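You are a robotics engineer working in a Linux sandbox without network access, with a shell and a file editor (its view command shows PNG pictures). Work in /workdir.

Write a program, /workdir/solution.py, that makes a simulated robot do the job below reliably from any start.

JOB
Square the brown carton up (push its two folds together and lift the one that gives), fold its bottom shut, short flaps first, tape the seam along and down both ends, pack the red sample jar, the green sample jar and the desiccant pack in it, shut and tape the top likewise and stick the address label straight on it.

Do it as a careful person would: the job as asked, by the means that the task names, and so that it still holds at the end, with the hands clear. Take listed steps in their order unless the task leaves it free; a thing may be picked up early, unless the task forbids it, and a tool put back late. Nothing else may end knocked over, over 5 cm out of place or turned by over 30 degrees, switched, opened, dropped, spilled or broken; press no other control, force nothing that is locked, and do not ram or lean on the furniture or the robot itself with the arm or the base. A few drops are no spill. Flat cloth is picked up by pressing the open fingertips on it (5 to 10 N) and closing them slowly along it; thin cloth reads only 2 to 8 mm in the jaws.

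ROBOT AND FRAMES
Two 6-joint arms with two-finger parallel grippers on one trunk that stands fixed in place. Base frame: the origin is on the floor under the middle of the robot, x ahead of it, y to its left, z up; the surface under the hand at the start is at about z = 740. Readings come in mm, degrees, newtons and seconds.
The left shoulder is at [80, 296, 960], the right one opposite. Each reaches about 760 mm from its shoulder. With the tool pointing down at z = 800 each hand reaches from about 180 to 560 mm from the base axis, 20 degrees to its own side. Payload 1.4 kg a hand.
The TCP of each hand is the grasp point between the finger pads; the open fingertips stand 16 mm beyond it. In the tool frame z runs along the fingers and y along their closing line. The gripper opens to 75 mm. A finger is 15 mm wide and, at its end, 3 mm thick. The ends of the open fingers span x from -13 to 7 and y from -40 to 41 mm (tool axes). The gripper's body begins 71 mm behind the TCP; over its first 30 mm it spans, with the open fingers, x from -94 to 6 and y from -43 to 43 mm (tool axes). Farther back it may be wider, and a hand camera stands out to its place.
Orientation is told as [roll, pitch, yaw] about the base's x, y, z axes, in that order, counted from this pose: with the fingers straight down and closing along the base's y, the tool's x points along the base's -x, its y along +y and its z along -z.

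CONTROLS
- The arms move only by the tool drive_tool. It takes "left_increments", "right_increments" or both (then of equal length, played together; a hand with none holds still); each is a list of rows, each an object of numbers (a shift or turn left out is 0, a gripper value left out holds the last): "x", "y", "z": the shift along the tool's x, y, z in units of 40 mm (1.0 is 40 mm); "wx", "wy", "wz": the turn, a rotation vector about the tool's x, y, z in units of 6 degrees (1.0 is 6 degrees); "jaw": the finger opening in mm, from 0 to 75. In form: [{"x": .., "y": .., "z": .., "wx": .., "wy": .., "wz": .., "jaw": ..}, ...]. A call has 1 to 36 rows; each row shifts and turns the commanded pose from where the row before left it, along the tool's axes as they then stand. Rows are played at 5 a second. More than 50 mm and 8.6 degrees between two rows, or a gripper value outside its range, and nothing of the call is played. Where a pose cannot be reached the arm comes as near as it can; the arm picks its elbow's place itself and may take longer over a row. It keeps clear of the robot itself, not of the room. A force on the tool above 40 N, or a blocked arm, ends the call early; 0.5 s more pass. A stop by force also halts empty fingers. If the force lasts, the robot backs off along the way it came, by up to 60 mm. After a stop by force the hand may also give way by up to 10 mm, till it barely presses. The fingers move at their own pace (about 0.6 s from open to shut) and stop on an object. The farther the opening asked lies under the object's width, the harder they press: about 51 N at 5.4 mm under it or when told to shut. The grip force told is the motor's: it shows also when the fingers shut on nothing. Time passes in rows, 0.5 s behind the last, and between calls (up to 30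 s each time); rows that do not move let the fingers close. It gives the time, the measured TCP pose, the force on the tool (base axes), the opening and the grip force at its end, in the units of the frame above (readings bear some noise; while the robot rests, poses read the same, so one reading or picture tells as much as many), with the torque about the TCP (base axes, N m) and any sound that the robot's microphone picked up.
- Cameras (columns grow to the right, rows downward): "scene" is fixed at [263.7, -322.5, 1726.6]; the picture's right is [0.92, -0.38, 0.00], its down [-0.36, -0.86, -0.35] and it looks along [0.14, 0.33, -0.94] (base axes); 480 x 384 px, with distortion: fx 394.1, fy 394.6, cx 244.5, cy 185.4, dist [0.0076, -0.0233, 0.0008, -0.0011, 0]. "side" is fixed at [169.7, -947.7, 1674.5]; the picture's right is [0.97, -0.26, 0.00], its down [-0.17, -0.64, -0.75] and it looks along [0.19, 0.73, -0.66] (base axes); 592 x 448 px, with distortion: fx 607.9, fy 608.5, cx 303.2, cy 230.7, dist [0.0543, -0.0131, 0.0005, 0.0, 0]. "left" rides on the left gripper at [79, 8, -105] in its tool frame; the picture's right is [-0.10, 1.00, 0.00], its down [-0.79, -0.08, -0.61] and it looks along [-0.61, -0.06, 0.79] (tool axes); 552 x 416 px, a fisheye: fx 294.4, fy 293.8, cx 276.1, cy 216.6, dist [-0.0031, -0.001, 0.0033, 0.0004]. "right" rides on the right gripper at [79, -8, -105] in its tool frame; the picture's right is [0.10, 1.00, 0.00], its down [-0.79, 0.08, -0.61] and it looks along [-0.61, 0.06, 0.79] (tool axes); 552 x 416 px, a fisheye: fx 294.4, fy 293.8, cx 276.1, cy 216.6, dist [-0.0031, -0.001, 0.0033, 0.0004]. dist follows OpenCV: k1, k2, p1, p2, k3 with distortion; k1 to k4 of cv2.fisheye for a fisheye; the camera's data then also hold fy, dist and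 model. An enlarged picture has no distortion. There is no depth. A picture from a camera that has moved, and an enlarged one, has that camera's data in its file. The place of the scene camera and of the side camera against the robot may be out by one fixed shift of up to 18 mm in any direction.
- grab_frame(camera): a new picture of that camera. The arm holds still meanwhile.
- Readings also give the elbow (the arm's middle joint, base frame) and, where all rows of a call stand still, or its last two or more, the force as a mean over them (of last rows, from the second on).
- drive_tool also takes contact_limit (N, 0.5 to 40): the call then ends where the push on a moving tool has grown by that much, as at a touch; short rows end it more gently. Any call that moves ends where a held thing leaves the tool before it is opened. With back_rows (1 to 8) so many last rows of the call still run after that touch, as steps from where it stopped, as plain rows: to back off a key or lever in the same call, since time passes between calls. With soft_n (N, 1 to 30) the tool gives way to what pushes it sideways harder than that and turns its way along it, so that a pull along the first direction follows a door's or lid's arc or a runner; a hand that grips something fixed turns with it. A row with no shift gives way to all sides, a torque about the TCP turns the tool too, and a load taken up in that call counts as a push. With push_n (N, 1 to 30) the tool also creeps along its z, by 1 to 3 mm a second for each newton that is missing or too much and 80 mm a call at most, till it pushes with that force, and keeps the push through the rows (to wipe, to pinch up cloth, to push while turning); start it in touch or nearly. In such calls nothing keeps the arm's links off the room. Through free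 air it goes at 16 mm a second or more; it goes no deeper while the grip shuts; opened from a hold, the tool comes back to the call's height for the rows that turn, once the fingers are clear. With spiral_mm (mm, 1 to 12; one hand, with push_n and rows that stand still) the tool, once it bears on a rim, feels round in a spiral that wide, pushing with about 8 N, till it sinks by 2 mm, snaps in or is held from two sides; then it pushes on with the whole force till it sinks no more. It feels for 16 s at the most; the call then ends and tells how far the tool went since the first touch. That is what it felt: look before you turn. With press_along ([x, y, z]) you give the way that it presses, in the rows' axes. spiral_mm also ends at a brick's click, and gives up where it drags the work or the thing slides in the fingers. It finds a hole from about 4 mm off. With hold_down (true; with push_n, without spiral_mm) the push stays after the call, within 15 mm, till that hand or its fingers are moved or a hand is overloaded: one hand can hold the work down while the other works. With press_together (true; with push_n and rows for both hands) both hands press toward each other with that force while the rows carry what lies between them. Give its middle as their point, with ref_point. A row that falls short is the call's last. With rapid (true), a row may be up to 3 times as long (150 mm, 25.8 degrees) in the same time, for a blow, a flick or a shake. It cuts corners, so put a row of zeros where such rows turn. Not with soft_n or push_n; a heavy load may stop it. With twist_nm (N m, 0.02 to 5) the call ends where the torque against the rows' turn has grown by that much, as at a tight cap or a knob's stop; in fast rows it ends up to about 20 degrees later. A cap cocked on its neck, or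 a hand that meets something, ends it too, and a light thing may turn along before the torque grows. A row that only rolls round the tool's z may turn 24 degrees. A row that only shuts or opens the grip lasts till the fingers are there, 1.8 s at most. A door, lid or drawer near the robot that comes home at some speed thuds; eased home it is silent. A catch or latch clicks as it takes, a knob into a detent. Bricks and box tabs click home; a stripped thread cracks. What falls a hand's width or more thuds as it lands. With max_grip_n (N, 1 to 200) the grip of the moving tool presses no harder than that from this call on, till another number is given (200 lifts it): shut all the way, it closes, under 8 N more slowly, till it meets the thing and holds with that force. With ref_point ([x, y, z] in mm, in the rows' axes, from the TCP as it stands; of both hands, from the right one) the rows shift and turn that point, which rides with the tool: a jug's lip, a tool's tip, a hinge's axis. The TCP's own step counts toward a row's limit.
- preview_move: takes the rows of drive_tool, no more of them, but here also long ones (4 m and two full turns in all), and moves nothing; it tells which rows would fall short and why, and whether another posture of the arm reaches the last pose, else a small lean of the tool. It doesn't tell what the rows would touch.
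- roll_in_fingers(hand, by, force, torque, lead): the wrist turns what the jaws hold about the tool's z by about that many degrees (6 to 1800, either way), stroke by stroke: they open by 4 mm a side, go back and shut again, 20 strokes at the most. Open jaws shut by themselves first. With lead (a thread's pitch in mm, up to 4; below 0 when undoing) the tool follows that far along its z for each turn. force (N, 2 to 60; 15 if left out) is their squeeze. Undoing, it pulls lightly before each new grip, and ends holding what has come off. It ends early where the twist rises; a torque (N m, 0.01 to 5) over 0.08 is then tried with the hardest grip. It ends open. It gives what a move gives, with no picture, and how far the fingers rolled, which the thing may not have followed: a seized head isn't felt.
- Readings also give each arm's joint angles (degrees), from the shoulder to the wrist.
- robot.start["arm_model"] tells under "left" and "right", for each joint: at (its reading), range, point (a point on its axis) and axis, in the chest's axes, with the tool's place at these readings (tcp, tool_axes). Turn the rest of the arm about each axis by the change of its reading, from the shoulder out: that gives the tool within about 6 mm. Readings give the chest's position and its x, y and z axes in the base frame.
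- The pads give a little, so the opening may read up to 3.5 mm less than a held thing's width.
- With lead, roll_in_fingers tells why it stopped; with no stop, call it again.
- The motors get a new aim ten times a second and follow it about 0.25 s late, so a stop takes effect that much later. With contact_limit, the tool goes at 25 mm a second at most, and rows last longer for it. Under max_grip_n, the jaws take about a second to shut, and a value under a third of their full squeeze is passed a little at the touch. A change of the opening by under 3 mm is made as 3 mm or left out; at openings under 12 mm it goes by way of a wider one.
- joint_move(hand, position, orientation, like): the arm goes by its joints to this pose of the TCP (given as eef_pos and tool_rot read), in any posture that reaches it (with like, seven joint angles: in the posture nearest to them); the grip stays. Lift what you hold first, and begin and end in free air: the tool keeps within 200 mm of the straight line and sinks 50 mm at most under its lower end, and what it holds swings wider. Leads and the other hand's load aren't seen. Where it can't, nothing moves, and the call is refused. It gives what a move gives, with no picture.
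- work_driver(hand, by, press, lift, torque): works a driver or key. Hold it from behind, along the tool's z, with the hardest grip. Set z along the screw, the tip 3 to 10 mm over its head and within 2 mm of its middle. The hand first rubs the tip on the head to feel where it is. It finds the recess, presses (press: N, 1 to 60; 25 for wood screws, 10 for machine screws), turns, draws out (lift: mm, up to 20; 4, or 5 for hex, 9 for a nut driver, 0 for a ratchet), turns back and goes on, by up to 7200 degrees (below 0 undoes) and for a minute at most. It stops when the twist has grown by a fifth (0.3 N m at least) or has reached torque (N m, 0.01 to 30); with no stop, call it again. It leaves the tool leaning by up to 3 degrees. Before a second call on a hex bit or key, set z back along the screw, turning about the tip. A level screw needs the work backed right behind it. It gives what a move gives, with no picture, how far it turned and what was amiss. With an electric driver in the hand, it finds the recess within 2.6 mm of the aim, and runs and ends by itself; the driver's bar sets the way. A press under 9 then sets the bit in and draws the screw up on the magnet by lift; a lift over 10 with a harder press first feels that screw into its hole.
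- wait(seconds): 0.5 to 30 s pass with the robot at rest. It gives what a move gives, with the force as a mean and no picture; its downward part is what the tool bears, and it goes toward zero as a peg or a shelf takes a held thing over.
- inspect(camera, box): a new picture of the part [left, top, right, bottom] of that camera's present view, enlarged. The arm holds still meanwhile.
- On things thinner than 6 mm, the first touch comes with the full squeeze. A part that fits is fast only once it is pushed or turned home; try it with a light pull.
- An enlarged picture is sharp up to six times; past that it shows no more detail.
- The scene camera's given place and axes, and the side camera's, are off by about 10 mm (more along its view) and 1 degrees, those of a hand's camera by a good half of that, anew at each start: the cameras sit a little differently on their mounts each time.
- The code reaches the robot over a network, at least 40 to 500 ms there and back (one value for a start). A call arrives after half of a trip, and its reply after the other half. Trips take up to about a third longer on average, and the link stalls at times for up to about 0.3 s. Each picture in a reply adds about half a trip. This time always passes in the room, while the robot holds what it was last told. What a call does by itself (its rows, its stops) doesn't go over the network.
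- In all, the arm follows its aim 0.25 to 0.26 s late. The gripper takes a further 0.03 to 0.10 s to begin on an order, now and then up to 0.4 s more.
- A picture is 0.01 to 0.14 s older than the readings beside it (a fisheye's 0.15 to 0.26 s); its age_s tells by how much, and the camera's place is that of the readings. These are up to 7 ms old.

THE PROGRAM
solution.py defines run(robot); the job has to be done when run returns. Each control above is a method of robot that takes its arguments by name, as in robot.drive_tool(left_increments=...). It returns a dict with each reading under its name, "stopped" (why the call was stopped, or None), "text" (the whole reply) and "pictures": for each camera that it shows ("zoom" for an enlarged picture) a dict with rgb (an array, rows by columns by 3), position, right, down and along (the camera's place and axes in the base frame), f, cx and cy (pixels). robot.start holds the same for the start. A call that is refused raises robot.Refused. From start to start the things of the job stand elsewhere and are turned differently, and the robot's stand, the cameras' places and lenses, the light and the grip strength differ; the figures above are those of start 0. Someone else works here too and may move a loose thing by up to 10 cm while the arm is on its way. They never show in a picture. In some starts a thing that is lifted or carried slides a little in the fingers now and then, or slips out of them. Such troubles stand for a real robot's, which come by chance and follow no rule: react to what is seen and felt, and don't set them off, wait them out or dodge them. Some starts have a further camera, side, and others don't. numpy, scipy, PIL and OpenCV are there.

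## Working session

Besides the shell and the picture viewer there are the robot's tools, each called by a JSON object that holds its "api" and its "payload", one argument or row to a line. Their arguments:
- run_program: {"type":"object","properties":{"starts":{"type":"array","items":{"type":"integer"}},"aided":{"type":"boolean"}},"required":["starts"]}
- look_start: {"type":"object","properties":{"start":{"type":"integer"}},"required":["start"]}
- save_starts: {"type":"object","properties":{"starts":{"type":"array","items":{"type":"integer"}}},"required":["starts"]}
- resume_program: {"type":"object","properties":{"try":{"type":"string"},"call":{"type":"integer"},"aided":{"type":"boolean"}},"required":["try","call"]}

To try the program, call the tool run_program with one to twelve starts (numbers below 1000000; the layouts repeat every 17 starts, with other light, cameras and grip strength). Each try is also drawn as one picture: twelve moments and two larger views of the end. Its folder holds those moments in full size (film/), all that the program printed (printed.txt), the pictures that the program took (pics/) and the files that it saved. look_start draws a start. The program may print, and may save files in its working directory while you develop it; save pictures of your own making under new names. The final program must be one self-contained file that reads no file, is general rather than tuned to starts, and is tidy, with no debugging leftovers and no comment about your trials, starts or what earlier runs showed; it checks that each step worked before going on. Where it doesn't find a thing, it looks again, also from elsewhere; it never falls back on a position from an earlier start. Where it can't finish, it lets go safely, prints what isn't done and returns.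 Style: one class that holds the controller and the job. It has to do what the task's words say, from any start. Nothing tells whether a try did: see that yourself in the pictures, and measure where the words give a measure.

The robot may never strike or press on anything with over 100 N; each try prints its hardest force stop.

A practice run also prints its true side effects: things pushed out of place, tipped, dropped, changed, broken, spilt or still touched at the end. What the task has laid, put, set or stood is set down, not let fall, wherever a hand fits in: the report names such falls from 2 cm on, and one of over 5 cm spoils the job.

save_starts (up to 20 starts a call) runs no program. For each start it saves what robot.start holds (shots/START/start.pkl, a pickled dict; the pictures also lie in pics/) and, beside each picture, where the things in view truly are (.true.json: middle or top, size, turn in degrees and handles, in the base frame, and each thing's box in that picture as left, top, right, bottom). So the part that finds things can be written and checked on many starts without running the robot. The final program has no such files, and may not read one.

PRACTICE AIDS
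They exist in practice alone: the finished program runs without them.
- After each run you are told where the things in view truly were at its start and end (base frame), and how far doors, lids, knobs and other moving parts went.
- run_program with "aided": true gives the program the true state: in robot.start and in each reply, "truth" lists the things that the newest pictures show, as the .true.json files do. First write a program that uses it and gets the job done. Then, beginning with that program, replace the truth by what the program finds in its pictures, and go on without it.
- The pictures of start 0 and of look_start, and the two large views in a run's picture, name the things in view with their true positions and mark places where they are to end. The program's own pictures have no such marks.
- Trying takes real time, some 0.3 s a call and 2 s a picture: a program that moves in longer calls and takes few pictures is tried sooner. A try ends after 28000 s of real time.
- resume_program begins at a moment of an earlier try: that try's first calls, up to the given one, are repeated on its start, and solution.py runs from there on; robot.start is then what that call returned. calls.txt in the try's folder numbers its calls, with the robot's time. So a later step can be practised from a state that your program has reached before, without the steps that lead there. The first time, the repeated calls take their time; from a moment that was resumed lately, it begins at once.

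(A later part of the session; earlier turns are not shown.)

```bash
cd /workdir && cat src/a_head.py src/b_arm.py
```

```text
"""Erect, pack, tape and label a carton with two soft-jointed arms.

Lengths are in mm, angles in degrees, forces in N, all in the base frame.  A waypoint is
(position, axes, wrench): where the tool is to stand and what it is to exert there.  The joints
are springs, so a wrench is made by commanding them past the waypoint.  A set of boxes is
(centres, axes, half sizes).
"""
import warnings
from collections import Counter
from contextlib import suppress
from functools import partial
from itertools import combinations, product

import cv2
import numpy as np
from scipy.ndimage import map_coordinates
from scipy.sparse.csgraph import dijkstra
from scipy.spatial.distance import cdist
from scipy.spatial.transform import Rotation

LEFT, RIGHT = HANDS = ('left', 'right')
LYING, INVERTED, ON_END, UPRIGHT = 'lying', 'inverted', 'on end', 'upright'
HINGE = {INVERTED: 181.5, ON_END: 150, UPRIGHT: 104.4}
GOODS = 'red', 'green', 'pack'
TAPING, ROLLING = -35, -40
SLOTS = {'red': (TAPING, 72, 45), 'green': (TAPING, 15, 10), 'pack': (90, 62, 30)}
OTHER = {LEFT: RIGHT, RIGHT: LEFT}
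SIDE = {LEFT: 1, RIGHT: -1}
SHOULDER = {hand: np.array([60, 300. * SIDE[hand], 960]) for hand in HANDS}
JOINT_LOW = np.array([-148., -88, 2, -88, 2, -118])
JOINT_HIGH = np.array([173., 118, 175, 88, 178, 118])
STIFFNESS = np.array([80., 80, 80, 10, 10, 10])
FLEX = .085
SAG = np.array([0, 2.5, -1, 5.5, 1.5, 0]) / 1000
DOWN = np.diag([-1., 1, -1])
EX, EY, EZ = np.eye(3)
TIP, OUTER = np.array([-3., 0, 16]), np.array([-3., -37.5, 16])
PARKED = {LEFT: np.array([-25., -4, 106, 66, 34, -79]), RIGHT: np.array([-33., -39, 104, 70, 36, 61])}
LOOKOUT = np.array([-32., 42, 49, 71, 32, -101])
BALL = 42
STAND = (np.array([(35., 0, 660), (-55, 0, 1000), (-55, 0, 1600)]), np.array([np.eye(3)] * 3),
         np.array([(125., 450, 200), (35, 35, 400), (130, 170, 250)]))
TABLE = 740.
CARD = 3.4
LENS = np.array([79., 0, -105])
CORNERS = np.array(list(product((-1, 1), repeat=3)))


def require(condition, otherwise):
    if not condition:
        raise RuntimeError(otherwise)


def vec(*values):
    return np.array(values, float)


def cs(angle):
    return np.cos(np.radians(angle)), np.sin(np.radians(angle))


def rx(angle):
    c, s = cs(angle)
    return np.array([[1, 0, 0], [0, c, -s], [0, s, c]])


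def ry(angle):
    c, s = cs(angle)
    return np.array([[c, 0, s], [0, 1, 0], [-s, 0, c]])


def rz(angle):
    c, s = cs(angle)
    return np.array([[c, -s, 0], [s, c, 0], [0, 0, 1]])


def turned(rotvec):
    return Rotation.from_rotvec(np.radians(rotvec)).as_matrix()


def rotvec(axes):
    return np.degrees(Rotation.from_matrix(axes).as_rotvec())


def norm(v):
    return np.linalg.norm(v, axis=-1)


def wrap(angle, period=360):
    return (angle + period / 2) % period - period / 2


def aim(heading, pitch, roll=0):
    """Tool axes that point along a heading, pitched up from straight down."""
    return rz(heading) @ ry(-pitch) @ DOWN @ rz(roll)


def way(point, axes, force=(0, 0, 0), at=TIP, torque=(0, 0, 0)):
    """Waypoint that puts the tool's point `at` on `point` and exerts `force` there."""
    arm = axes @ at
    return point - arm, axes, np.r_[force, np.cross(arm / 1000, force) + torque]


def spot(place, point):
    """A point given in the frame of a place (x, y, heading) on the table."""
    return vec(*place[:2], TABLE) + np.asarray(point) @ rz(place[2]).T


def moved(place, x, y, turn=0):
    return vec(*spot(place, (x, y, 0))[:2], place[2] + turn)


def local(place, point, axes, force=(0, 0, 0), at=TIP, torque=(0, 0, 0)):
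    """A waypoint given in the frame of a place."""
    turn = rz(place[2])
    return way(spot(place, point), turn @ axes, turn @ force, at, turn @ torque)


def shifted(waypoint, shift):
    return (waypoint[0] + shift, *waypoint[1:])


def both(*moments):
    """Each hand's path from a series of moments, which give each hand a waypoint."""
    return {hand: [moment[hand] for moment in moments] for hand in moments[0]}


def box(centre, heading, half):
    return vec(centre), rz(heading)[None], vec(half)


def joined(sets):
    return tuple(map(np.concatenate, zip(*sets)))


def corners(boxes):
    return boxes[0][:, None] + (CORNERS * boxes[2][:, None]) @ boxes[1].transpose(0, 2, 1)


def drum(x, y, radius, low, high):
    return np.array([(x + radius * cs(a)[0], y + radius * cs(a)[1], z) for a in range(0, 360, 12) for z in (low, high)])


def forward(hand, q):
    """Tool position and axes, and the joints' places and axes."""
    g = -SIDE[hand]
    base = rz(g * q[0])
    shoulder = SHOULDER[hand] + base[:, 0] * 20
    elbow = shoulder + base @ ry(q[1]) @ (0, 0, 264)
    wrist = elbow + base @ ry(q[1] + q[2]) @ (-60, 0, 245)
    bent = base @ ry(q[1] + q[2] + q[3])
    neck = wrist + bent[:, 2] * 74
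    axes = bent @ rx(g * (q[4] - 90)) @ rz(g * q[5])
    places = np.array([SHOULDER[hand], shoulder, elbow, wrist, neck, neck])
    pins = np.array([g * EZ, base[:, 1], base[:, 1], base[:, 1], g * bent[:, 0], g * axes[:, 2]])
    return neck + axes @ (44, 0, 166.3), axes, places, pins


def inverse(hand, position, axes):
    """Joint angles for a tool pose, and how many mm of reach are left."""
    g = -SIDE[hand]
    neck = position - axes @ (44, 0, 166.3) - SHOULDER[hand]
    heading = np.degrees(np.arctan2(neck[1], neck[0]))
    local = rz(-heading) @ axes
    pitch = (np.degrees(np.arctan2(local[0, 2], local[2, 2])) + 60) % 360 - 60
    sway = -np.degrees(np.arcsin(np.clip(local[1, 2], -1, 1)))
    rest = (ry(pitch) @ rx(sway)).T @ local
    out, up = np.hypot(*neck[:2]) - 20 - 74 * cs(pitch)[1], neck[2] - 74 * cs(pitch)[0]
    span, fore = np.hypot(out, up), np.hypot(245, 60)
    bend = np.arccos(np.clip((span ** 2 - 264 ** 2 - fore ** 2) / (2 * 264 * fore), -1, 1))
    lift = np.degrees(np.arctan2(out, up) - np.arctan2(fore * np.sin(bend), 264 + fore * np.cos(bend)))
    elbow = np.degrees(bend + np.arctan2(60, 245))
    roll = np.degrees(np.arctan2(rest[1, 0], rest[0, 0]))
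    return vec(g * heading, lift, elbow, pitch - lift - elbow, 90 + g * sway, g * roll), 264 + fore - span


def yielding(hand, q, wrench=np.zeros(6)):
    """Degrees by which the links sag under the hand's weight, and by which the joints give under a wrench."""
    position, axes, places, pins = forward(hand, q)
    levers = np.cross(pins, position - places)
    sag = -SAG * (levers - np.cross(pins, axes @ (36, 0, 100)))[:, 2]
    return sag, np.degrees((levers @ wrench[:3] / 1000 + pins @ wrench[3:]) / STIFFNESS) * (1 + FLEX)


def panels(centre, axes, shear, flaps):
    """The carton's twelve boards.  Its x runs along the seam and its z along the tube;
    flaps[end][wall] counts the walls at -y, +x, +y, -x, and end 1 is at +z."""
    slant = vec(-cs(shear)[0], cs(shear)[1], 0) * 80
    corners = [-115 * EX - slant, 115 * EX - slant, 115 * EX + slant, -115 * EX + slant]
    boards = []
    for k in range(4):
        a, b = corners[k], corners[(k + 1) % 4]
        length, middle, rise = norm(b - a), (a + b) / 2, (50.5, 47)[k % 2]
        along = (b - a) / length
        out = vec(along[1], -along[0], 0)
        boards.append((middle + out * CARD / 2, np.c_[along, out, EZ], (length / 2, CARD / 2, rise)))
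        for end, z in enumerate((-EZ, EZ)):
            c, s = cs(flaps[end][k])
            free, face = z * c - out * s, out * c + z * s
            boards.append((middle + z * rise + free * 40 + face * CARD / 2, np.c_[along, face, free],
                           (length / 2 - 3, CARD / 2, 40)))
    centres, frames, halves = map(np.array, zip(*boards))
    return centre + centres @ axes.T, axes @ frames, halves


def distance(points, boxes):
    """Signed distance from each point to the nearest box."""
    over = abs((points[None] - boxes[0][:, None]) @ boxes[1]) - boxes[2][:, None]
    return (norm(np.maximum(over, 0)) + np.minimum(over.max(2), 0)).min(0)


def off_line(points, a, b):
    """Least distance of the points from a line segment."""
    share = np.clip((points - a) @ (b - a) / ((b - a) @ (b - a)), 0, 1)
    return norm(points - a - share[:, None] * (b - a)).min()


def cast(boxes, eye, rays):
    """How many ray lengths from the eye each ray meets its first box, and which."""
    origin = np.einsum('bi,bij->bj', eye - boxes[0], boxes[1])[:, None]
    local = rays @ boxes[1] + 1e-12
    a, b = (-boxes[2][:, None] - origin) / local, (boxes[2][:, None] - origin) / local
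    enter, leave = np.minimum(a, b).max(2), np.maximum(a, b).min(2)
    hits = np.where((enter <= leave) & (enter > 0), enter, np.inf)
    return hits.min(0), hits.argmin(0)


def project(camera, points):
    local = (points - camera['position']) @ camera['axes']
    k = camera.get('dist', np.zeros(5))
    if camera.get('model') == 'fisheye':
        radius = np.maximum(norm(local[..., :2]), 1e-9)
        t = np.arctan2(radius, local[..., 2])
        flat = local[..., :2] * (t * np.polyval([*k[::-1], 1], t * t) / radius)[..., None]
    else:
        flat = np.clip(local[..., :2] / np.maximum(local[..., 2:], 1), -1.5, 1.5)
        x, y = flat[..., 0], flat[..., 1]
        r2 = x * x + y * y
        skew = np.stack([2 * k[2] * x * y + k[3] * (r2 + 2 * x * x), k[2] * (r2 + 2 * y * y) + 2 * k[3] * x * y], -1)
        flat = flat * np.polyval([k[4], k[1], k[0], 1], r2)[..., None] + skew
    return flat * (camera['f'], camera.get('fy', camera['f'])) + (camera['cx'], camera['cy'])


def sample(image, pixels):
    return map_coordinates(image, [pixels[..., 1], pixels[..., 0]], order=1, cval=np.nan)


def ramp(value, low, high):
    return np.clip((value - low) / (high - low), 0, 1)


def climb(score, x, steps, rounds=5):
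    """Pattern search for the highest score."""
    x = vec(*x)
    best = score(x)
    for level in range(rounds):
        for _ in range(8):
            before = best
            for step in np.diag(steps) / 2 ** level:
                for trial in (x + step, x - step):
                    value = score(trial)
                    if value > best:
                        x, best = trial, value
                        break
            if best == before:
                break
    return x, best


ROLLER, BALANCE = vec(235.5, -32.5, 0), vec(115, 10, 0)
FORWARD = [(np.zeros(3), ry(-pitch) @ DOWN) for pitch in (25, 40, 48)]
REVERSED = 35 * EX, rz(180) @ ry(22) @ DOWN
GUN = np.r_[drum(128, 26.5, 54, -29, 29), drum(235.5, -32.5, 12, -29, 29)[::5],
            [(x, y, z) for x, y in ((-60, 0), (100, -30), (160, -40), (200, -45), (225, -5)) for z in (-20, 20)]]
ROLL = [(hue, drum(128, 26.5, radius, z, z)) for hue, radius, z in (('orange', 53, 53), ('dark', 37, 54), ('blue', 35.2, 54.5))]
SOLIDS = {'red': [('red', drum(0, 0, 25, 0, 40))], 'green': [('green', drum(0, 0, 25, 0, 40))],
          'gun': [('blue', CORNERS * (62, 11, 14) + (3, -2, 29)), *ROLL]}
class Packer:
    """The arm controller, the vision and the job."""

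    def __init__(self, robot):
        self.robot = robot
        self.reading = robot.start
        self.given = {name: {k: v for k, v in picture.items() if k != 'rgb'} | {'size': picture['rgb'].shape[1::-1]}
                      for name, picture in robot.start['pictures'].items()}
        self.offset = {hand: np.zeros(6) for hand in HANDS}
        self.base = {hand: (SHOULDER[hand], np.eye(3)) for hand in HANDS}
        self.mount = {name: np.zeros(6) for name in (*HANDS, 'scene')}
        self.jaw = {hand: robot.start[hand + '_grip_width'] for hand in HANDS}
        self.load = {hand: np.zeros((0, 3)) for hand in HANDS}
        self.things = {'anything': box((500, 0, TABLE), 0, (400, 700, 80)),
                       'wall': box((400, 700, 1000), 0, (600, 130, 600))}
        self.place, self.held, self.grasp, self.gun_home = {}, None, None, None
        self.stance, self.carton, self.rival = LYING, None, None
        self.near_edge, self.stations, self.slack = None, {}, None
        self.strength, self.packed, self.stroked, self.taped, self.labelled = 25, [], False, set(), None
        self.tries = Counter()
        self.cameras, self.clouds = [], {}
        self.random = np.random.default_rng(0)
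        self.command, self.target = {}, {}
        self.resync()

    # ---- readings and motion

    def joints(self, hand):
        return np.delete(vec(*self.reading[hand + '_joint angles']), 2)

    def pose(self, hand, q=None):
        """Where the tool truly stands at these joint readings, or now."""
        if q is None:
            q = self.joints(hand) + FLEX * (self.joints(hand) - self.command[hand])
        q = q + self.offset[hand]
        position, axes = forward(hand, q + yielding(hand, q)[0])[:2]
        origin, tilt = self.base[hand]
        return origin + tilt @ (position - SHOULDER[hand]), tilt @ axes

    def point(self, hand, at=TIP):
        position, axes = self.pose(hand)
        return position + axes @ at

    def width(self, hand):
        return self.reading[hand + '_grip_width']

    def miss(self, hand):
        """How far the fingertips are from their waypoint."""
        return norm(self.point(hand) - self.target[hand][0] - self.target[hand][1] @ TIP)

    def resync(self, hands=HANDS):
        """After a stop the commanded pose is the measured one."""
        for hand in hands:
            self.command[hand] = self.joints(hand)
            self.target[hand] = (*self.pose(hand), np.zeros(6))

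    def solve(self, hand, waypoint):
        """Joint command for a waypoint, and its margin to the arm's limits."""
        position, axes, wrench = waypoint
        origin, tilt = self.base[hand]
        q, spare = inverse(hand, SHOULDER[hand] + (position - origin) @ tilt, tilt.T @ axes)
        sag, give = yielding(hand, q, wrench)
        q = q - sag - self.offset[hand]
        both = np.array([q, q + give])
        return q + give, min((both - JOINT_LOW).min(), (JOINT_HIGH - both).min(), both[:, 2].min() - 20, spare)

    def drive(self, **arguments):
        self.reading = self.robot.drive_tool(**arguments)
        halted = [hand for hand in HANDS if self.reading['stopped'] or hand + ' hand out of reach' in self.reading['text']]
        if halted:
            self.resync(halted)
            raise RuntimeError(self.reading['stopped'] or 'a move fell short')

    def play(self, paths, jaw=None):
        """Play equally long lists of joint commands."""
        jaw = jaw if isinstance(jaw, dict) else dict.fromkeys(paths, jaw)
        for first in range(0, len(next(iter(paths.values()))), 36):
            arguments = {}
            for hand, path in paths.items():
                poses = [forward(hand, q)[:2] for q in (self.command[hand], *path[first:first + 36])]
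                rows = [dict(zip(('x', 'y', 'z', 'wx', 'wy', 'wz'),
                                 np.r_[(b[0] - a[0]) @ a[1] / 40, rotvec(a[1].T @ b[1]) / 6].tolist()))
                        for a, b in zip(poses, poses[1:])]
                if jaw.get(hand) is not None:
                    self.jaw[hand] = rows[0]['jaw'] = float(jaw[hand])
                arguments[hand + '_increments'] = rows
                self.command[hand] = path[first:first + 36][-1]
            self.drive(**arguments)

    @staticmethod
    def rows_between(hand, q0, q1, step, turn):
        a, b = forward(hand, q0), forward(hand, q1)
        return max(norm(b[0] - a[0]) / step, norm(rotvec(a[1].T @ b[1])) / turn)

    def move(self, paths, step=15, turn=6, hold=0, jaw=None):
        """Take the hands together through their waypoints along straight lines."""
        paths = {hand: path if isinstance(path, list) else [path] for hand, path in paths.items()}
        commands = {hand: [] for hand in paths}
        for leg in zip(*paths.values()):
            ends = {hand: (self.target[hand], end) for hand, end in zip(paths, leg)}
            count = 1 + int(max(max(norm(b[0] - a[0]) / step, norm(rotvec(a[1].T @ b[1])) / turn,
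                                    self.rows_between(hand, self.solve(hand, a)[0], self.solve(hand, b)[0], 2 * step, 6))
                                for hand, (a, b) in ends.items()))
            for hand, (a, b) in ends.items():
                swing = rotvec(a[1].T @ b[1])
                for f in np.arange(1, count + 1) / count:
                    q, margin = self.solve(hand, (a[0] + (b[0] - a[0]) * f, a[1] @ turned(swing * f),
                                                  a[2] + (b[2] - a[2]) * f))
                    if margin < 0:
                        self.resync_targets()
                        raise RuntimeError(f'the {hand} hand cannot reach {b[0].round()}')
                    commands[hand].append(q)
                self.target[hand] = b
        self.play({hand: path + path[-1:] * hold for hand, path in commands.items()}, jaw)

    def resync_targets(self):
        for hand in HANDS:
            self.target[hand] = (*self.pose(hand, self.command[hand]), np.zeros(6))

    def nudge(self, hand, shift, **options):
        """Move by a shift, and stop pushing."""
        self.move({hand: (self.target[hand][0] + shift, self.target[hand][1], np.zeros(6))}, **options)

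    def grip(self, hand, opening, **options):
        self.jaw[hand] = opening
        self.drive(**{hand + '_increments': [{'jaw': float(opening)}] * 2}, **options)

    def release(self, hand, opening):
        self.load[hand], self.held = np.zeros((0, 3)), None
        self.grip(hand, opening, max_grip_n=200)

    def pinch_card(self, hand):
        self.grip(hand, 0)
        require(1.5 < self.width(hand) < 8, 'the flap is not in the fingers')

    # ---- clearance and routes

    def cloud(self, opening):
        """Points on the hand's surface, in the tool frame."""
        opening = 5 * round(opening / 5)
        if opening not in self.clouds:
            points = []
            for z in (16, 6, -6, -18, -32, -45, -58):
                heel = np.interp(-z, [-16, 8, 27, 38, 45], [-8, -33, -57, -79, -100])
                half = opening / 2 + np.interp(-z, [-16, 4, 25, 60], [3, 7, 25, 25])
                points += [(x, y, z) for x in np.linspace(heel, 2, 2 + int(-heel / 22))
                           for y in {half, -half, opening / 2, -opening / 2}]
            points += [(x, y, z) for x in np.linspace(-94, 6, 6) for y in np.linspace(-48, 48, 5) for z in (-71, -101)]
            points += [(33 * cs(a)[0] - 44, 33 * cs(a)[1], z) for z in (-120, -145, -170) for a in range(0, 360, 45)]
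            points += [(x, y, z) for x in (65, 95) for y in (-22, 22) for z in (-95, -125)]
            points += [(79 - 100 * f, 0, -115 - 20 * f) for f in np.linspace(0, 1, 6)]
            self.clouds[opening] = np.array(points)
        return self.clouds[opening]

    def body(self, hand, waypoint=None, q=None, opening=None):
        """Points on the hand, on its load and along the arm, and the hand's clearance to its own arm."""
        if q is None:
            q = self.joints(hand) if waypoint is None else self.solve(hand, (*waypoint[:2], np.zeros(6)))[0]
        position, axes = self.pose(hand, q)
        places = forward(hand, q + self.offset[hand])[2]
        cloud, load = (position + points @ axes.T
                       for points in (self.cloud(self.jaw[hand] if opening is None else opening), self.load[hand]))
        arm = [places[k] + (places[k + 1] - places[k]) * i / n for k, n in ((1, 5), (2, 6), (3, 2)) for i in range(n)]
        points = np.r_[cloud, load]
        own = min(off_line(points, places[0] - 100 * EZ, places[0]) - 65, off_line(points, *places[1:3]) - 45)
        return cloud, load, np.array([*arm, places[4]]), own

    @staticmethod
    def apart(a, b):
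        """Clearance between two bodies, less the margins that the robot itself insists on."""
        parts = product(zip(a, (7, -5, 66)), zip(b, (7, -5, 66)))
        return min(cdist(u, v).min(initial=np.inf) - r - s for (u, r), (v, s) in parts)

    @staticmethod
    def gaps(body, things):
        """Clearance of a body to the table, to the robot itself and to each thing."""
        points, radii = np.r_[body[:3]], np.repeat([0, 0, BALL], [len(part) for part in body[:3]])
        gaps = [(distance(points, thing) - radii).min() for thing in (STAND, *things)]
        return vec((points[:, 2] - radii).min() - TABLE, min(body[3], gaps[0]), *gaps[1:])

    def route(self, hand, goal, margin):
        """Joint waypoints of a free path, or None; near its ends it may be as tight as they are."""
        other = joined(self.body(OTHER[hand], q=q)[:3] for q in (None, self.command[OTHER[hand]]))
        start, weight = self.command[hand], vec(8, 8, 6, 4, 3, 2)

        def length(a, b):
            return norm((b - a) * weight)

        def gaps(q):
            body = self.body(hand, q=q)
            return np.r_[self.gaps(body, self.things.values()), self.apart(body, other)]

        def free(q):
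            lengths = length(q, vec(start, goal))
            if lengths.min() > 25 and ((q < JOINT_LOW + 2).any() or (q > JOINT_HIGH - 2).any() or q[2] < 20):
                return False
            return (gaps(q) >= np.minimum(margin, (ends - 3 + .1 * lengths[:, None]).min(0))).all()

        def clear(a, b):
            count = int(length(a, b) / 20) + 1
            return all(free(a + (b - a) * (i + 1) / count) for i in self.random.permutation(count))

        def shortened(path):
            skip = next(k for k in range(len(path) - 1, 0, -1) if k == 1 or clear(path[0], path[k]))
            return [path[0], path[-1]] if skip == len(path) - 1 else [path[0], *shortened(path[skip:])]

        ends = np.array([gaps(start), gaps(goal)])
        if clear(start, goal):
            return [start, goal]
        trees, found = ([[start]], [[goal]]), []
        for k in range(1200):
            spread = self.random.uniform(15, 75 + k / 6) / weight
            lure = start + (goal - start) * self.random.random() + self.random.normal(size=6) * spread
            branch = min(trees[k % 2], key=lambda path: length(path[-1], lure))
            q = branch[-1] + (lure - branch[-1]) * min(1, self.random.uniform(40, 400) / length(branch[-1], lure))
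            if free(q) and clear(branch[-1], q):
                trees[k % 2].append([*branch, q])
                other_end = min(trees[1 - k % 2], key=lambda path: length(path[-1], q))
                if clear(q, other_end[-1]):
                    found.append(shortened([*branch, q, *other_end[::-1]][::1 - k % 2 * 2]))
            if len(found) > 5 or found and k > 150:
                return min(found, key=lambda path: sum(map(length, path, path[1:])))

    def transit(self, hand, waypoint, jaw=None, step=40):
        """Go through free air to a waypoint."""
        goal, margin = self.solve(hand, waypoint)
        if margin < 0:
            raise RuntimeError(f'the {hand} hand cannot reach {waypoint[0].round()}')
        if jaw is not None:
            self.jaw[hand] = max(jaw, self.jaw[hand])
        path, commands = self.route(hand, goal, 25) or self.route(hand, goal, 14) or self.route(hand, goal, 6), []
        require(path, f'no free way for the {hand} hand')
        for a, b in zip(path, path[1:]):
            probe = np.linspace(a, b, 13)
            count = 1 + int(12 * max(self.rows_between(hand, u, v, step, 8) for u, v in zip(probe, probe[1:])))
            commands += [*np.linspace(a, b, count + 1)[1:], b]
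        self.target[hand] = waypoint
        self.play({hand: commands}, jaw)

    def room(self, paths, without=('carton',), opening=None, enough=-np.inf, beside=()):
        """The least reach margin, in degrees, or half clearance along the hands' waypoints."""
        least = min(self.solve(hand, waypoint)[1] for hand, path in paths.items() for waypoint in path)
        things = [*beside, *(boxes for name, boxes in self.things.items() if name not in without)]
        idle = [self.body(hand, q=PARKED[hand], opening=75) for hand in HANDS if hand not in paths]
        for moment in zip(*paths.values()):
            if least < enough:
                break
            bodies = [self.body(hand, waypoint, opening=opening) for hand, waypoint in zip(paths, moment)]
            for body in bodies:
                gaps = self.gaps(body, things)
                least = min(least, gaps[1:].min() / 2, gaps[0] + 18)
            least = min(least, self.apart(*bodies, *idle) / 2 - 15 * len(idle))
        return least

    def best(self, options, plan, good=8, least=0, **settings):
        """The first of the options whose plan has room enough, else the one with the most, else None."""
        best = None
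        for option in options:
            room = self.room(plan(option), enough=least, **settings)
            if room > least:
                best, least = option, room
            if least >= good:
                break
        return best

    def choose(self, options, plan, **settings):
        option = self.best(options, plan, **settings)
        require(option is not None, 'no posture fits')
        return option

    def park(self, *hands):
        """Take the hands aside, to where their cameras watch the carton."""
        for hand in hands or sorted(HANDS, key=lambda hand: -self.point(hand)[2]):
            if norm(self.command[hand] - PARKED[hand]) > 1:
                self.transit(hand, (*self.pose(hand, PARKED[hand]), np.zeros(6)))

    def approach(self, waypoints, jaw):
        """Bring the hands up to the carton, and make sure that it is still in its place."""
        for hand, waypoint in waypoints.items():
            self.transit(hand, waypoint, jaw[hand] if isinstance(jaw, dict) else jaw)
        self.glance(*waypoints)

    def anchor(self, hand):
        """Make the robot's own commanded pose equal to ours."""
        position, axes = forward(hand, self.command[hand])[:2]
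        angles = Rotation.from_matrix(axes @ DOWN).as_euler('xyz', degrees=True)
        self.reading = self.robot.joint_move(hand=hand, position=position.tolist(), orientation=angles.tolist(),
                                             like=np.insert(self.command[hand], 2, 0).tolist())
```

```bash
cd /workdir && cat src/d_erect.py
```

```text
    # ---- erecting the carton

    @staticmethod
    def folds(wall, angle, force, lift=0, out=0, floor=(4, 0)):
        """Both hands on the flat carton's folds, the right one swung up about the lower wall's edge."""
        c, s = cs(angle)
        lean = ry(-25) @ rx(-35) if angle < 40 else ry(-30) @ rx(-52)
        point = (-20, -115 - (163 - min(angle, 5)) * c - 7 * s - out, floor[1] + lift + 138 * s)
        return {LEFT: local(wall, (-20, 118 + out, floor[0] + lift * (out > 0)), lean @ DOWN,
                            (0, -force, -(3 + force / 6) * (force > 0))),
                RIGHT: local(wall, point, ry(-lift / 4 * (out > 0)) @ rx(max(angle - 10, 0) / 3) @ DOWN, (0, force, 0))}

    def squaring(self, wall, angle, force=0, weight=0, out=0, lift=0):
        """The left hand as a stop, and the right one's open fingers astride the tube's upper edge:
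        one pushes the wall up, and the other comes down on the roof only to put a weight on it."""
        c, s = cs(angle)
        point = (-20, -115 - max(136 * c, 160 * c - 12) - CARD * s - out, 160 * s - (36 if weight else 21) + lift)
        return {LEFT: self.folds(wall, 0, force, lift, out / 2)[LEFT],
                RIGHT: local(wall, point, ry(-lift / 4) @ rx(36 if weight else 25) @ DOWN, (0, force, -weight), OUTER, (-.061 * weight, 0, 0))}

    @staticmethod
    def locking(wall, angle, force=0, off=4):
        """The left hand on the lying tube's left flap."""
        c, s = cs(angle)
        return local(wall, (-47 - 68 * c - off * s, 115 - 68 * s + off * c, 42),
                     aim(angle * 2 / 3 - 80, 60, 65 + angle * 2 / 9), (force * s, -force * c, 0))

    def standing(self, tube):
        """The place at which a lying tube is stood on end."""
        return self.stations[90] + (-15, 0, max(0, -tube[2] / 2))

    def raising(self, tube, heading, share, up=18, back=0):
        """The left hand on the lying tube's upper flap, some share of the way to standing it on end."""
        (c, s), tilt = cs(tube[3]), ry(90 * share)
        point = tilt @ (-112, 96 - 80 * c, 80 * s + CARD / 2) + EZ * (vec(84, 131) @ cs(90 * share) + up)
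        place = tube[:3] + (self.standing(tube) - (0, 0, 90) - tube[:3]) * share
        return local(place, point, tilt @ aim(heading, min(87, 74 + 50 * share - back / 8 * (share == 0)), 90), at=(0, 0, back))

    def plan_opening(self, flat):
        wall = moved(flat, 0, 80)
        start, hold = self.folds(wall, 0, 0, out=18), self.squaring(wall, 89, 3, 23)
        return both(start, self.folds(wall, 0, 25, 18), self.folds(wall, 100, 4), self.folds(wall, 35, 0, 20, 25),
                    self.squaring(wall, 36, out=34),
                    *(hold | {LEFT: self.locking(wall, *stage)} for stage in ((0, 0, 25), (30, 4), (105, 5.5))))

    @staticmethod
    def ground(start, end, half=(127, 193)):
        """Points on the ground that the carton covers between two places."""
        grid = np.array(list(product(*(np.linspace(-size, size, 2 + size // 10) for size in half), [15])))
        return np.concatenate([spot(place, grid) for place in np.linspace(start, end, 6)])

    def leeway(self, start, end, names=('feeder', 'placard')):
        return distance(self.ground(start, end), joined(self.things[name] for name in names)).min() - 4

    def choose_stations(self):
        """The places at which the standing carton is worked: with its seam across, for taping, and half turned over."""
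        for heading, depth, first, reach, gap in ((90, 105, -160, (60, 230), 55), (TAPING, 112, -130, (0, 0), 160)):
            places = [vec(max(455, self.near_edge + depth), first - y, heading) for y in range(0, 71, 10)]
            self.stations[heading] = max(places, key=lambda place: min(gap, distance(
                vec(*place[:2] + reach, TABLE)[None], self.things['feeder'])[0]))
        self.stations[ROLLING] = vec(540, self.stations[TAPING][1] - 20, ROLLING)

    def choose_flat(self):
        """The place at which the flat carton is opened."""
        now = self.carton[:3]
        places = [vec(*place) for place in product((445, 460, 430), range(-290, -100, 15), (0, -10, 10))]
        places.sort(key=lambda place: norm((place - now) * (.3, .3, 1)) + norm((place - (445, -200, 0)) * (1, .5, 3)))

        def room(place, without=('gun', *GOODS)):
            return min(self.room(self.plan_opening(place), ('carton', *without), 0), self.leeway(place, place))

        if (abs(now - (445, -200, 0)) < (35, 105, 14)).all() and room(now) > 4:
            return now
        return next((place for without in ((), GOODS, ('gun', *GOODS)) for place in places if room(place, without) > 7),
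                    max(places[:40], key=room))

    def make_room(self, paths=(), ways=()):
        """Put aside the gun and the goods that lie where the carton or the hands have to go, or behind the carton.
        The ways are the places through which the flat carton will pass.  Returns points in that zone."""
        zone = np.concatenate([
            *(self.ground(place, place + (0, 0, 150), (120, 85)) for place in self.stations.values()),
            self.ground(*[self.stations[TAPING] + (155, 0, -TAPING)] * 2, (70, 110)), *map(self.ground, ways, ways[1:]),
            *(self.body(hand, waypoint, opening=20)[0] for hand in paths for waypoint in paths[hand])])
        zone = zone[zone[:, 2] < TABLE + 80]
        for name in ('gun', *GOODS):
            if name in self.things and distance(zone, self.things[name]).min() < 8:
                self.look_for(name)
                if name == 'gun':
                    self.ready_gun(zone, [])
                elif not self.inside(self.place[name]):
                    self.put_aside(name, zone)
                self.park()
        return zone

    def plan_slide(self, goal):
        """Places through which the flat carton gets to a goal, past the fixed things and if it can be past all."""
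        now = self.carton[:3].copy()
        vias = product((goal[0], now[0]), (goal[1], now[1], -250, -290), (goal[2], now[2], (goal[2] + now[2]) / 2))
        places = [now, goal, *(via for via in map(np.array, vias) if min(norm(via - now), norm(via - goal)) > 20)]
        costs = cdist(places, places) + 80
        for names in (('feeder', 'placard'), ['gun'], *([name] for name in GOODS)):
            least = min(8, self.leeway(now, now, names) - 1, self.leeway(goal, goal, names) - 1)
            for i, j in combinations(range(len(places)), 2):
                short = max(0, least - self.leeway(places[i], places[j], names))
                costs[[i, j], [j, i]] += (200 + 100 * short * (len(names) > 1)) * (short > 0)
        before, order = dijkstra(costs, indices=1, return_predecessors=True)[1], [0]
        while order[-1] != 1:
            order.append(before[order[-1]])
        return [places[k] for k in order]

    def drag(self, goal):
        """Slide the carton some way toward a place: flat, under two fingertips; standing, between them."""
        now, flat = self.carton[:3].copy(), self.stance == LYING
        end = now + (goal - now) / max(1, abs(goal[2] - now[2]) / 45)
        middle = (now[2] + end[2]) / 2
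        square = 0 if flat else middle if self.stance == ON_END else wrap(middle + 5, 90) - 5

        def tip(hand, posture, share, gap=0, force=0, pull=0):
            side = rz(square - middle) @ EY * SIDE[hand]
            point, out = (105 * side + 9 * EZ, EZ) if flat else (side * (118.4, 83.4, 0) + (HINGE[self.stance] - 22) * EZ, side)
            first, second = (now + (end - now) * f for f in (share, share + .01))
            here, there = spot(first, point + gap * out), spot(second, point + gap * out)
            return way(here, aim(*posture), pull * (there - here) / (norm(there - here) + .05) - force * rz(first[2]) @ out)

        postures = {hand: self.choose(
            [(heading, pitch) for pitch in (10, 25, 40, 55) for heading in (0, -25, -50, 25)] if flat else
            [(square - SIDE[hand] * turn, pitch) for turn in (90, 70, 110, 55, 125, 45, 35) for pitch in (55, 65, 78)],
            lambda posture: {hand: [tip(hand, posture, f, gap, 6) for f in (0, 1) for gap in (0, 40)]}, opening=0) for hand in HANDS}

        def tips(*arguments):
            return {hand: tip(hand, postures[hand], *arguments) for hand in HANDS}

        self.approach(tips(0, 40), 0)
        self.move(both(tips(0, 1), tips(0, 0, 6), *(tips(f, 0, 6, .6 + 3 * flat) for f in np.linspace(0, 1, 6))), step=10, hold=2)
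        self.expect(end)
        self.move(both(tips(1), tips(1, 45)))

    def open_tube(self):
        """Push the two folds together and lift the right one."""
        wall = moved(self.carton, 0, 80)
        self.approach(self.folds(wall, 0, 0, 40, 18), 0)
        self.move(self.folds(wall, 0, 0, out=18, floor=(-3, -6)), step=6, hold=1)
        floor = [self.point(hand)[2] - TABLE for hand in HANDS]

        def push(angle, force, lift=0, out=0):
            return self.folds(wall, angle, force, lift, out, floor)

        def span():
            return norm(self.point(LEFT) - self.point(RIGHT))

        self.move(both(push(0, 1, 4), push(0, 6, 5)), step=2.5)
        self.move(push(0, 12, 5), step=5, hold=1)
        flat = span()
        require(380 < flat < 410, 'the folds are not between the fingers')
        self.move(both(push(0, 14, 20), push(0, self.strength, 20)), step=5, hold=2)
        self.move(both(push(10, self.strength - 3, 4), push(15, 15, 2), push(30, 9)), step=10, hold=1)
        if span() > flat - 5:
            self.strength = min(self.strength + 2, 29)
            return self.move(both(push(0, 8, 4), push(0, 0, 4), push(0, 0, 40, 18)), step=10)
        self.rival = self.stance, self.carton.copy()
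        self.expect(moved(wall, 0, -60), 42)
        self.move(both(push(50, 6), push(70, 5), push(85, 4), push(100, 4)), step=10, hold=1)
        self.move(both(push(80, 0), push(60, 0), push(40, 0, 0, 10), push(35, 0, 20, 25), push(35, 0, 70, 35)), step=12)

    def lock_tube(self):
        """Press the tube square and fold in a short bottom flap, which keeps it so."""
        shear, aimed = self.carton[3], 86
        wall = moved(self.carton, 0, 80 * cs(shear)[0])
        self.approach(self.squaring(wall, shear, out=38, lift=50), {LEFT: 0, RIGHT: 75})
        self.move(self.squaring(wall, shear, out=32), hold=1)
        self.move(both(self.squaring(wall, shear, out=15), self.squaring(wall, shear, 3)), step=4)
        self.move(both(*(self.squaring(wall, angle, 3.2 / cs(angle)[1]) for angle in np.linspace(shear, aimed, 8))), step=8)
        for weight in (4, 23, 23, 23):
            self.move(self.squaring(wall, aimed, 3, weight), step=6, turn=3, hold=1)
            fold, edge = (self.point(LEFT) - spot(wall, (0, 0, 0))) @ rz(wall[2]), self.point(RIGHT, OUTER)
            short = (((self.point(LEFT) - edge) @ rz(wall[2]))[1] - 239) / 2.4
            aimed += np.clip(short, -8, 8)
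            if abs(short) > 16 or abs(short) < 1.5 and weight > 4:
                break
        require(abs(short) < 5, 'the tube does not get square')
        wall, aimed = moved(wall, 0, fold[1] - 121), aimed - (fold[1] - 121) / 2.4
        self.expect(wall, 90)
        self.move({LEFT: [self.folds(wall, 0, 0, lift, out)[LEFT] for lift, out in ((12, 15), (70, 40))]})
        self.transit(LEFT, self.locking(wall, 0, off=25))
        self.move({LEFT: [self.locking(wall, angle, min(5, 2 + angle / 5)) for angle in range(0, 106, 5)]}, step=8, hold=2)
        self.expect(moved(wall, 0, -10), 85, (0, 55, 0, 0))
        self.move({LEFT: [self.locking(wall, 80), self.locking(wall, 45), self.locking(wall, 0, off=25)]}, step=20)
        self.move({RIGHT: [self.squaring(wall, aimed, weight=.1)[RIGHT], self.squaring(wall, 84)[RIGHT],
                           self.squaring(wall, 80, out=25, lift=60)[RIGHT]]}, step=12)

    def open_flat(self):
        """Open the flat carton, or first slide it to where that can be done."""
        flat = self.choose_flat()
        if norm(flat - self.carton[:3]) > 0:
            places = self.plan_slide(flat)
            self.make_room(self.plan_opening(flat), places)
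            self.drag(places[1])
        else:
            self.make_room(self.plan_opening(flat), [flat, flat])
            self.open_tube()

    def stand_up(self):
        """Take the tube by its upper flap and stand it on end, bottom up."""
        tube = self.carton.copy()

        def path(heading):
            at = partial(self.raising, tube, heading)
            return [self.raising(tube, heading + 8, 0, -10, 60), at(0, 3), *map(at, np.linspace(.05, 1, 11)), at(1, -3), at(1, 0, 60)]

        path = path(self.choose((-65, -72, -68, -58, -80), lambda heading: {LEFT: path(heading)}))
        self.approach({LEFT: path[0]}, 50)
        self.move({LEFT: path[1]})
        self.pinch_card(LEFT)
        self.rival, self.stance = (LYING, tube), INVERTED
        self.expect(self.standing(tube), 180 - tube[3], tube[[6, 5, 4, 7]])
        self.move({LEFT: path[2:-2]}, turn=5)
        self.move({LEFT: path[-2]}, step=6)
        self.grip(LEFT, 45)
        self.move({LEFT: path[-1]})
```

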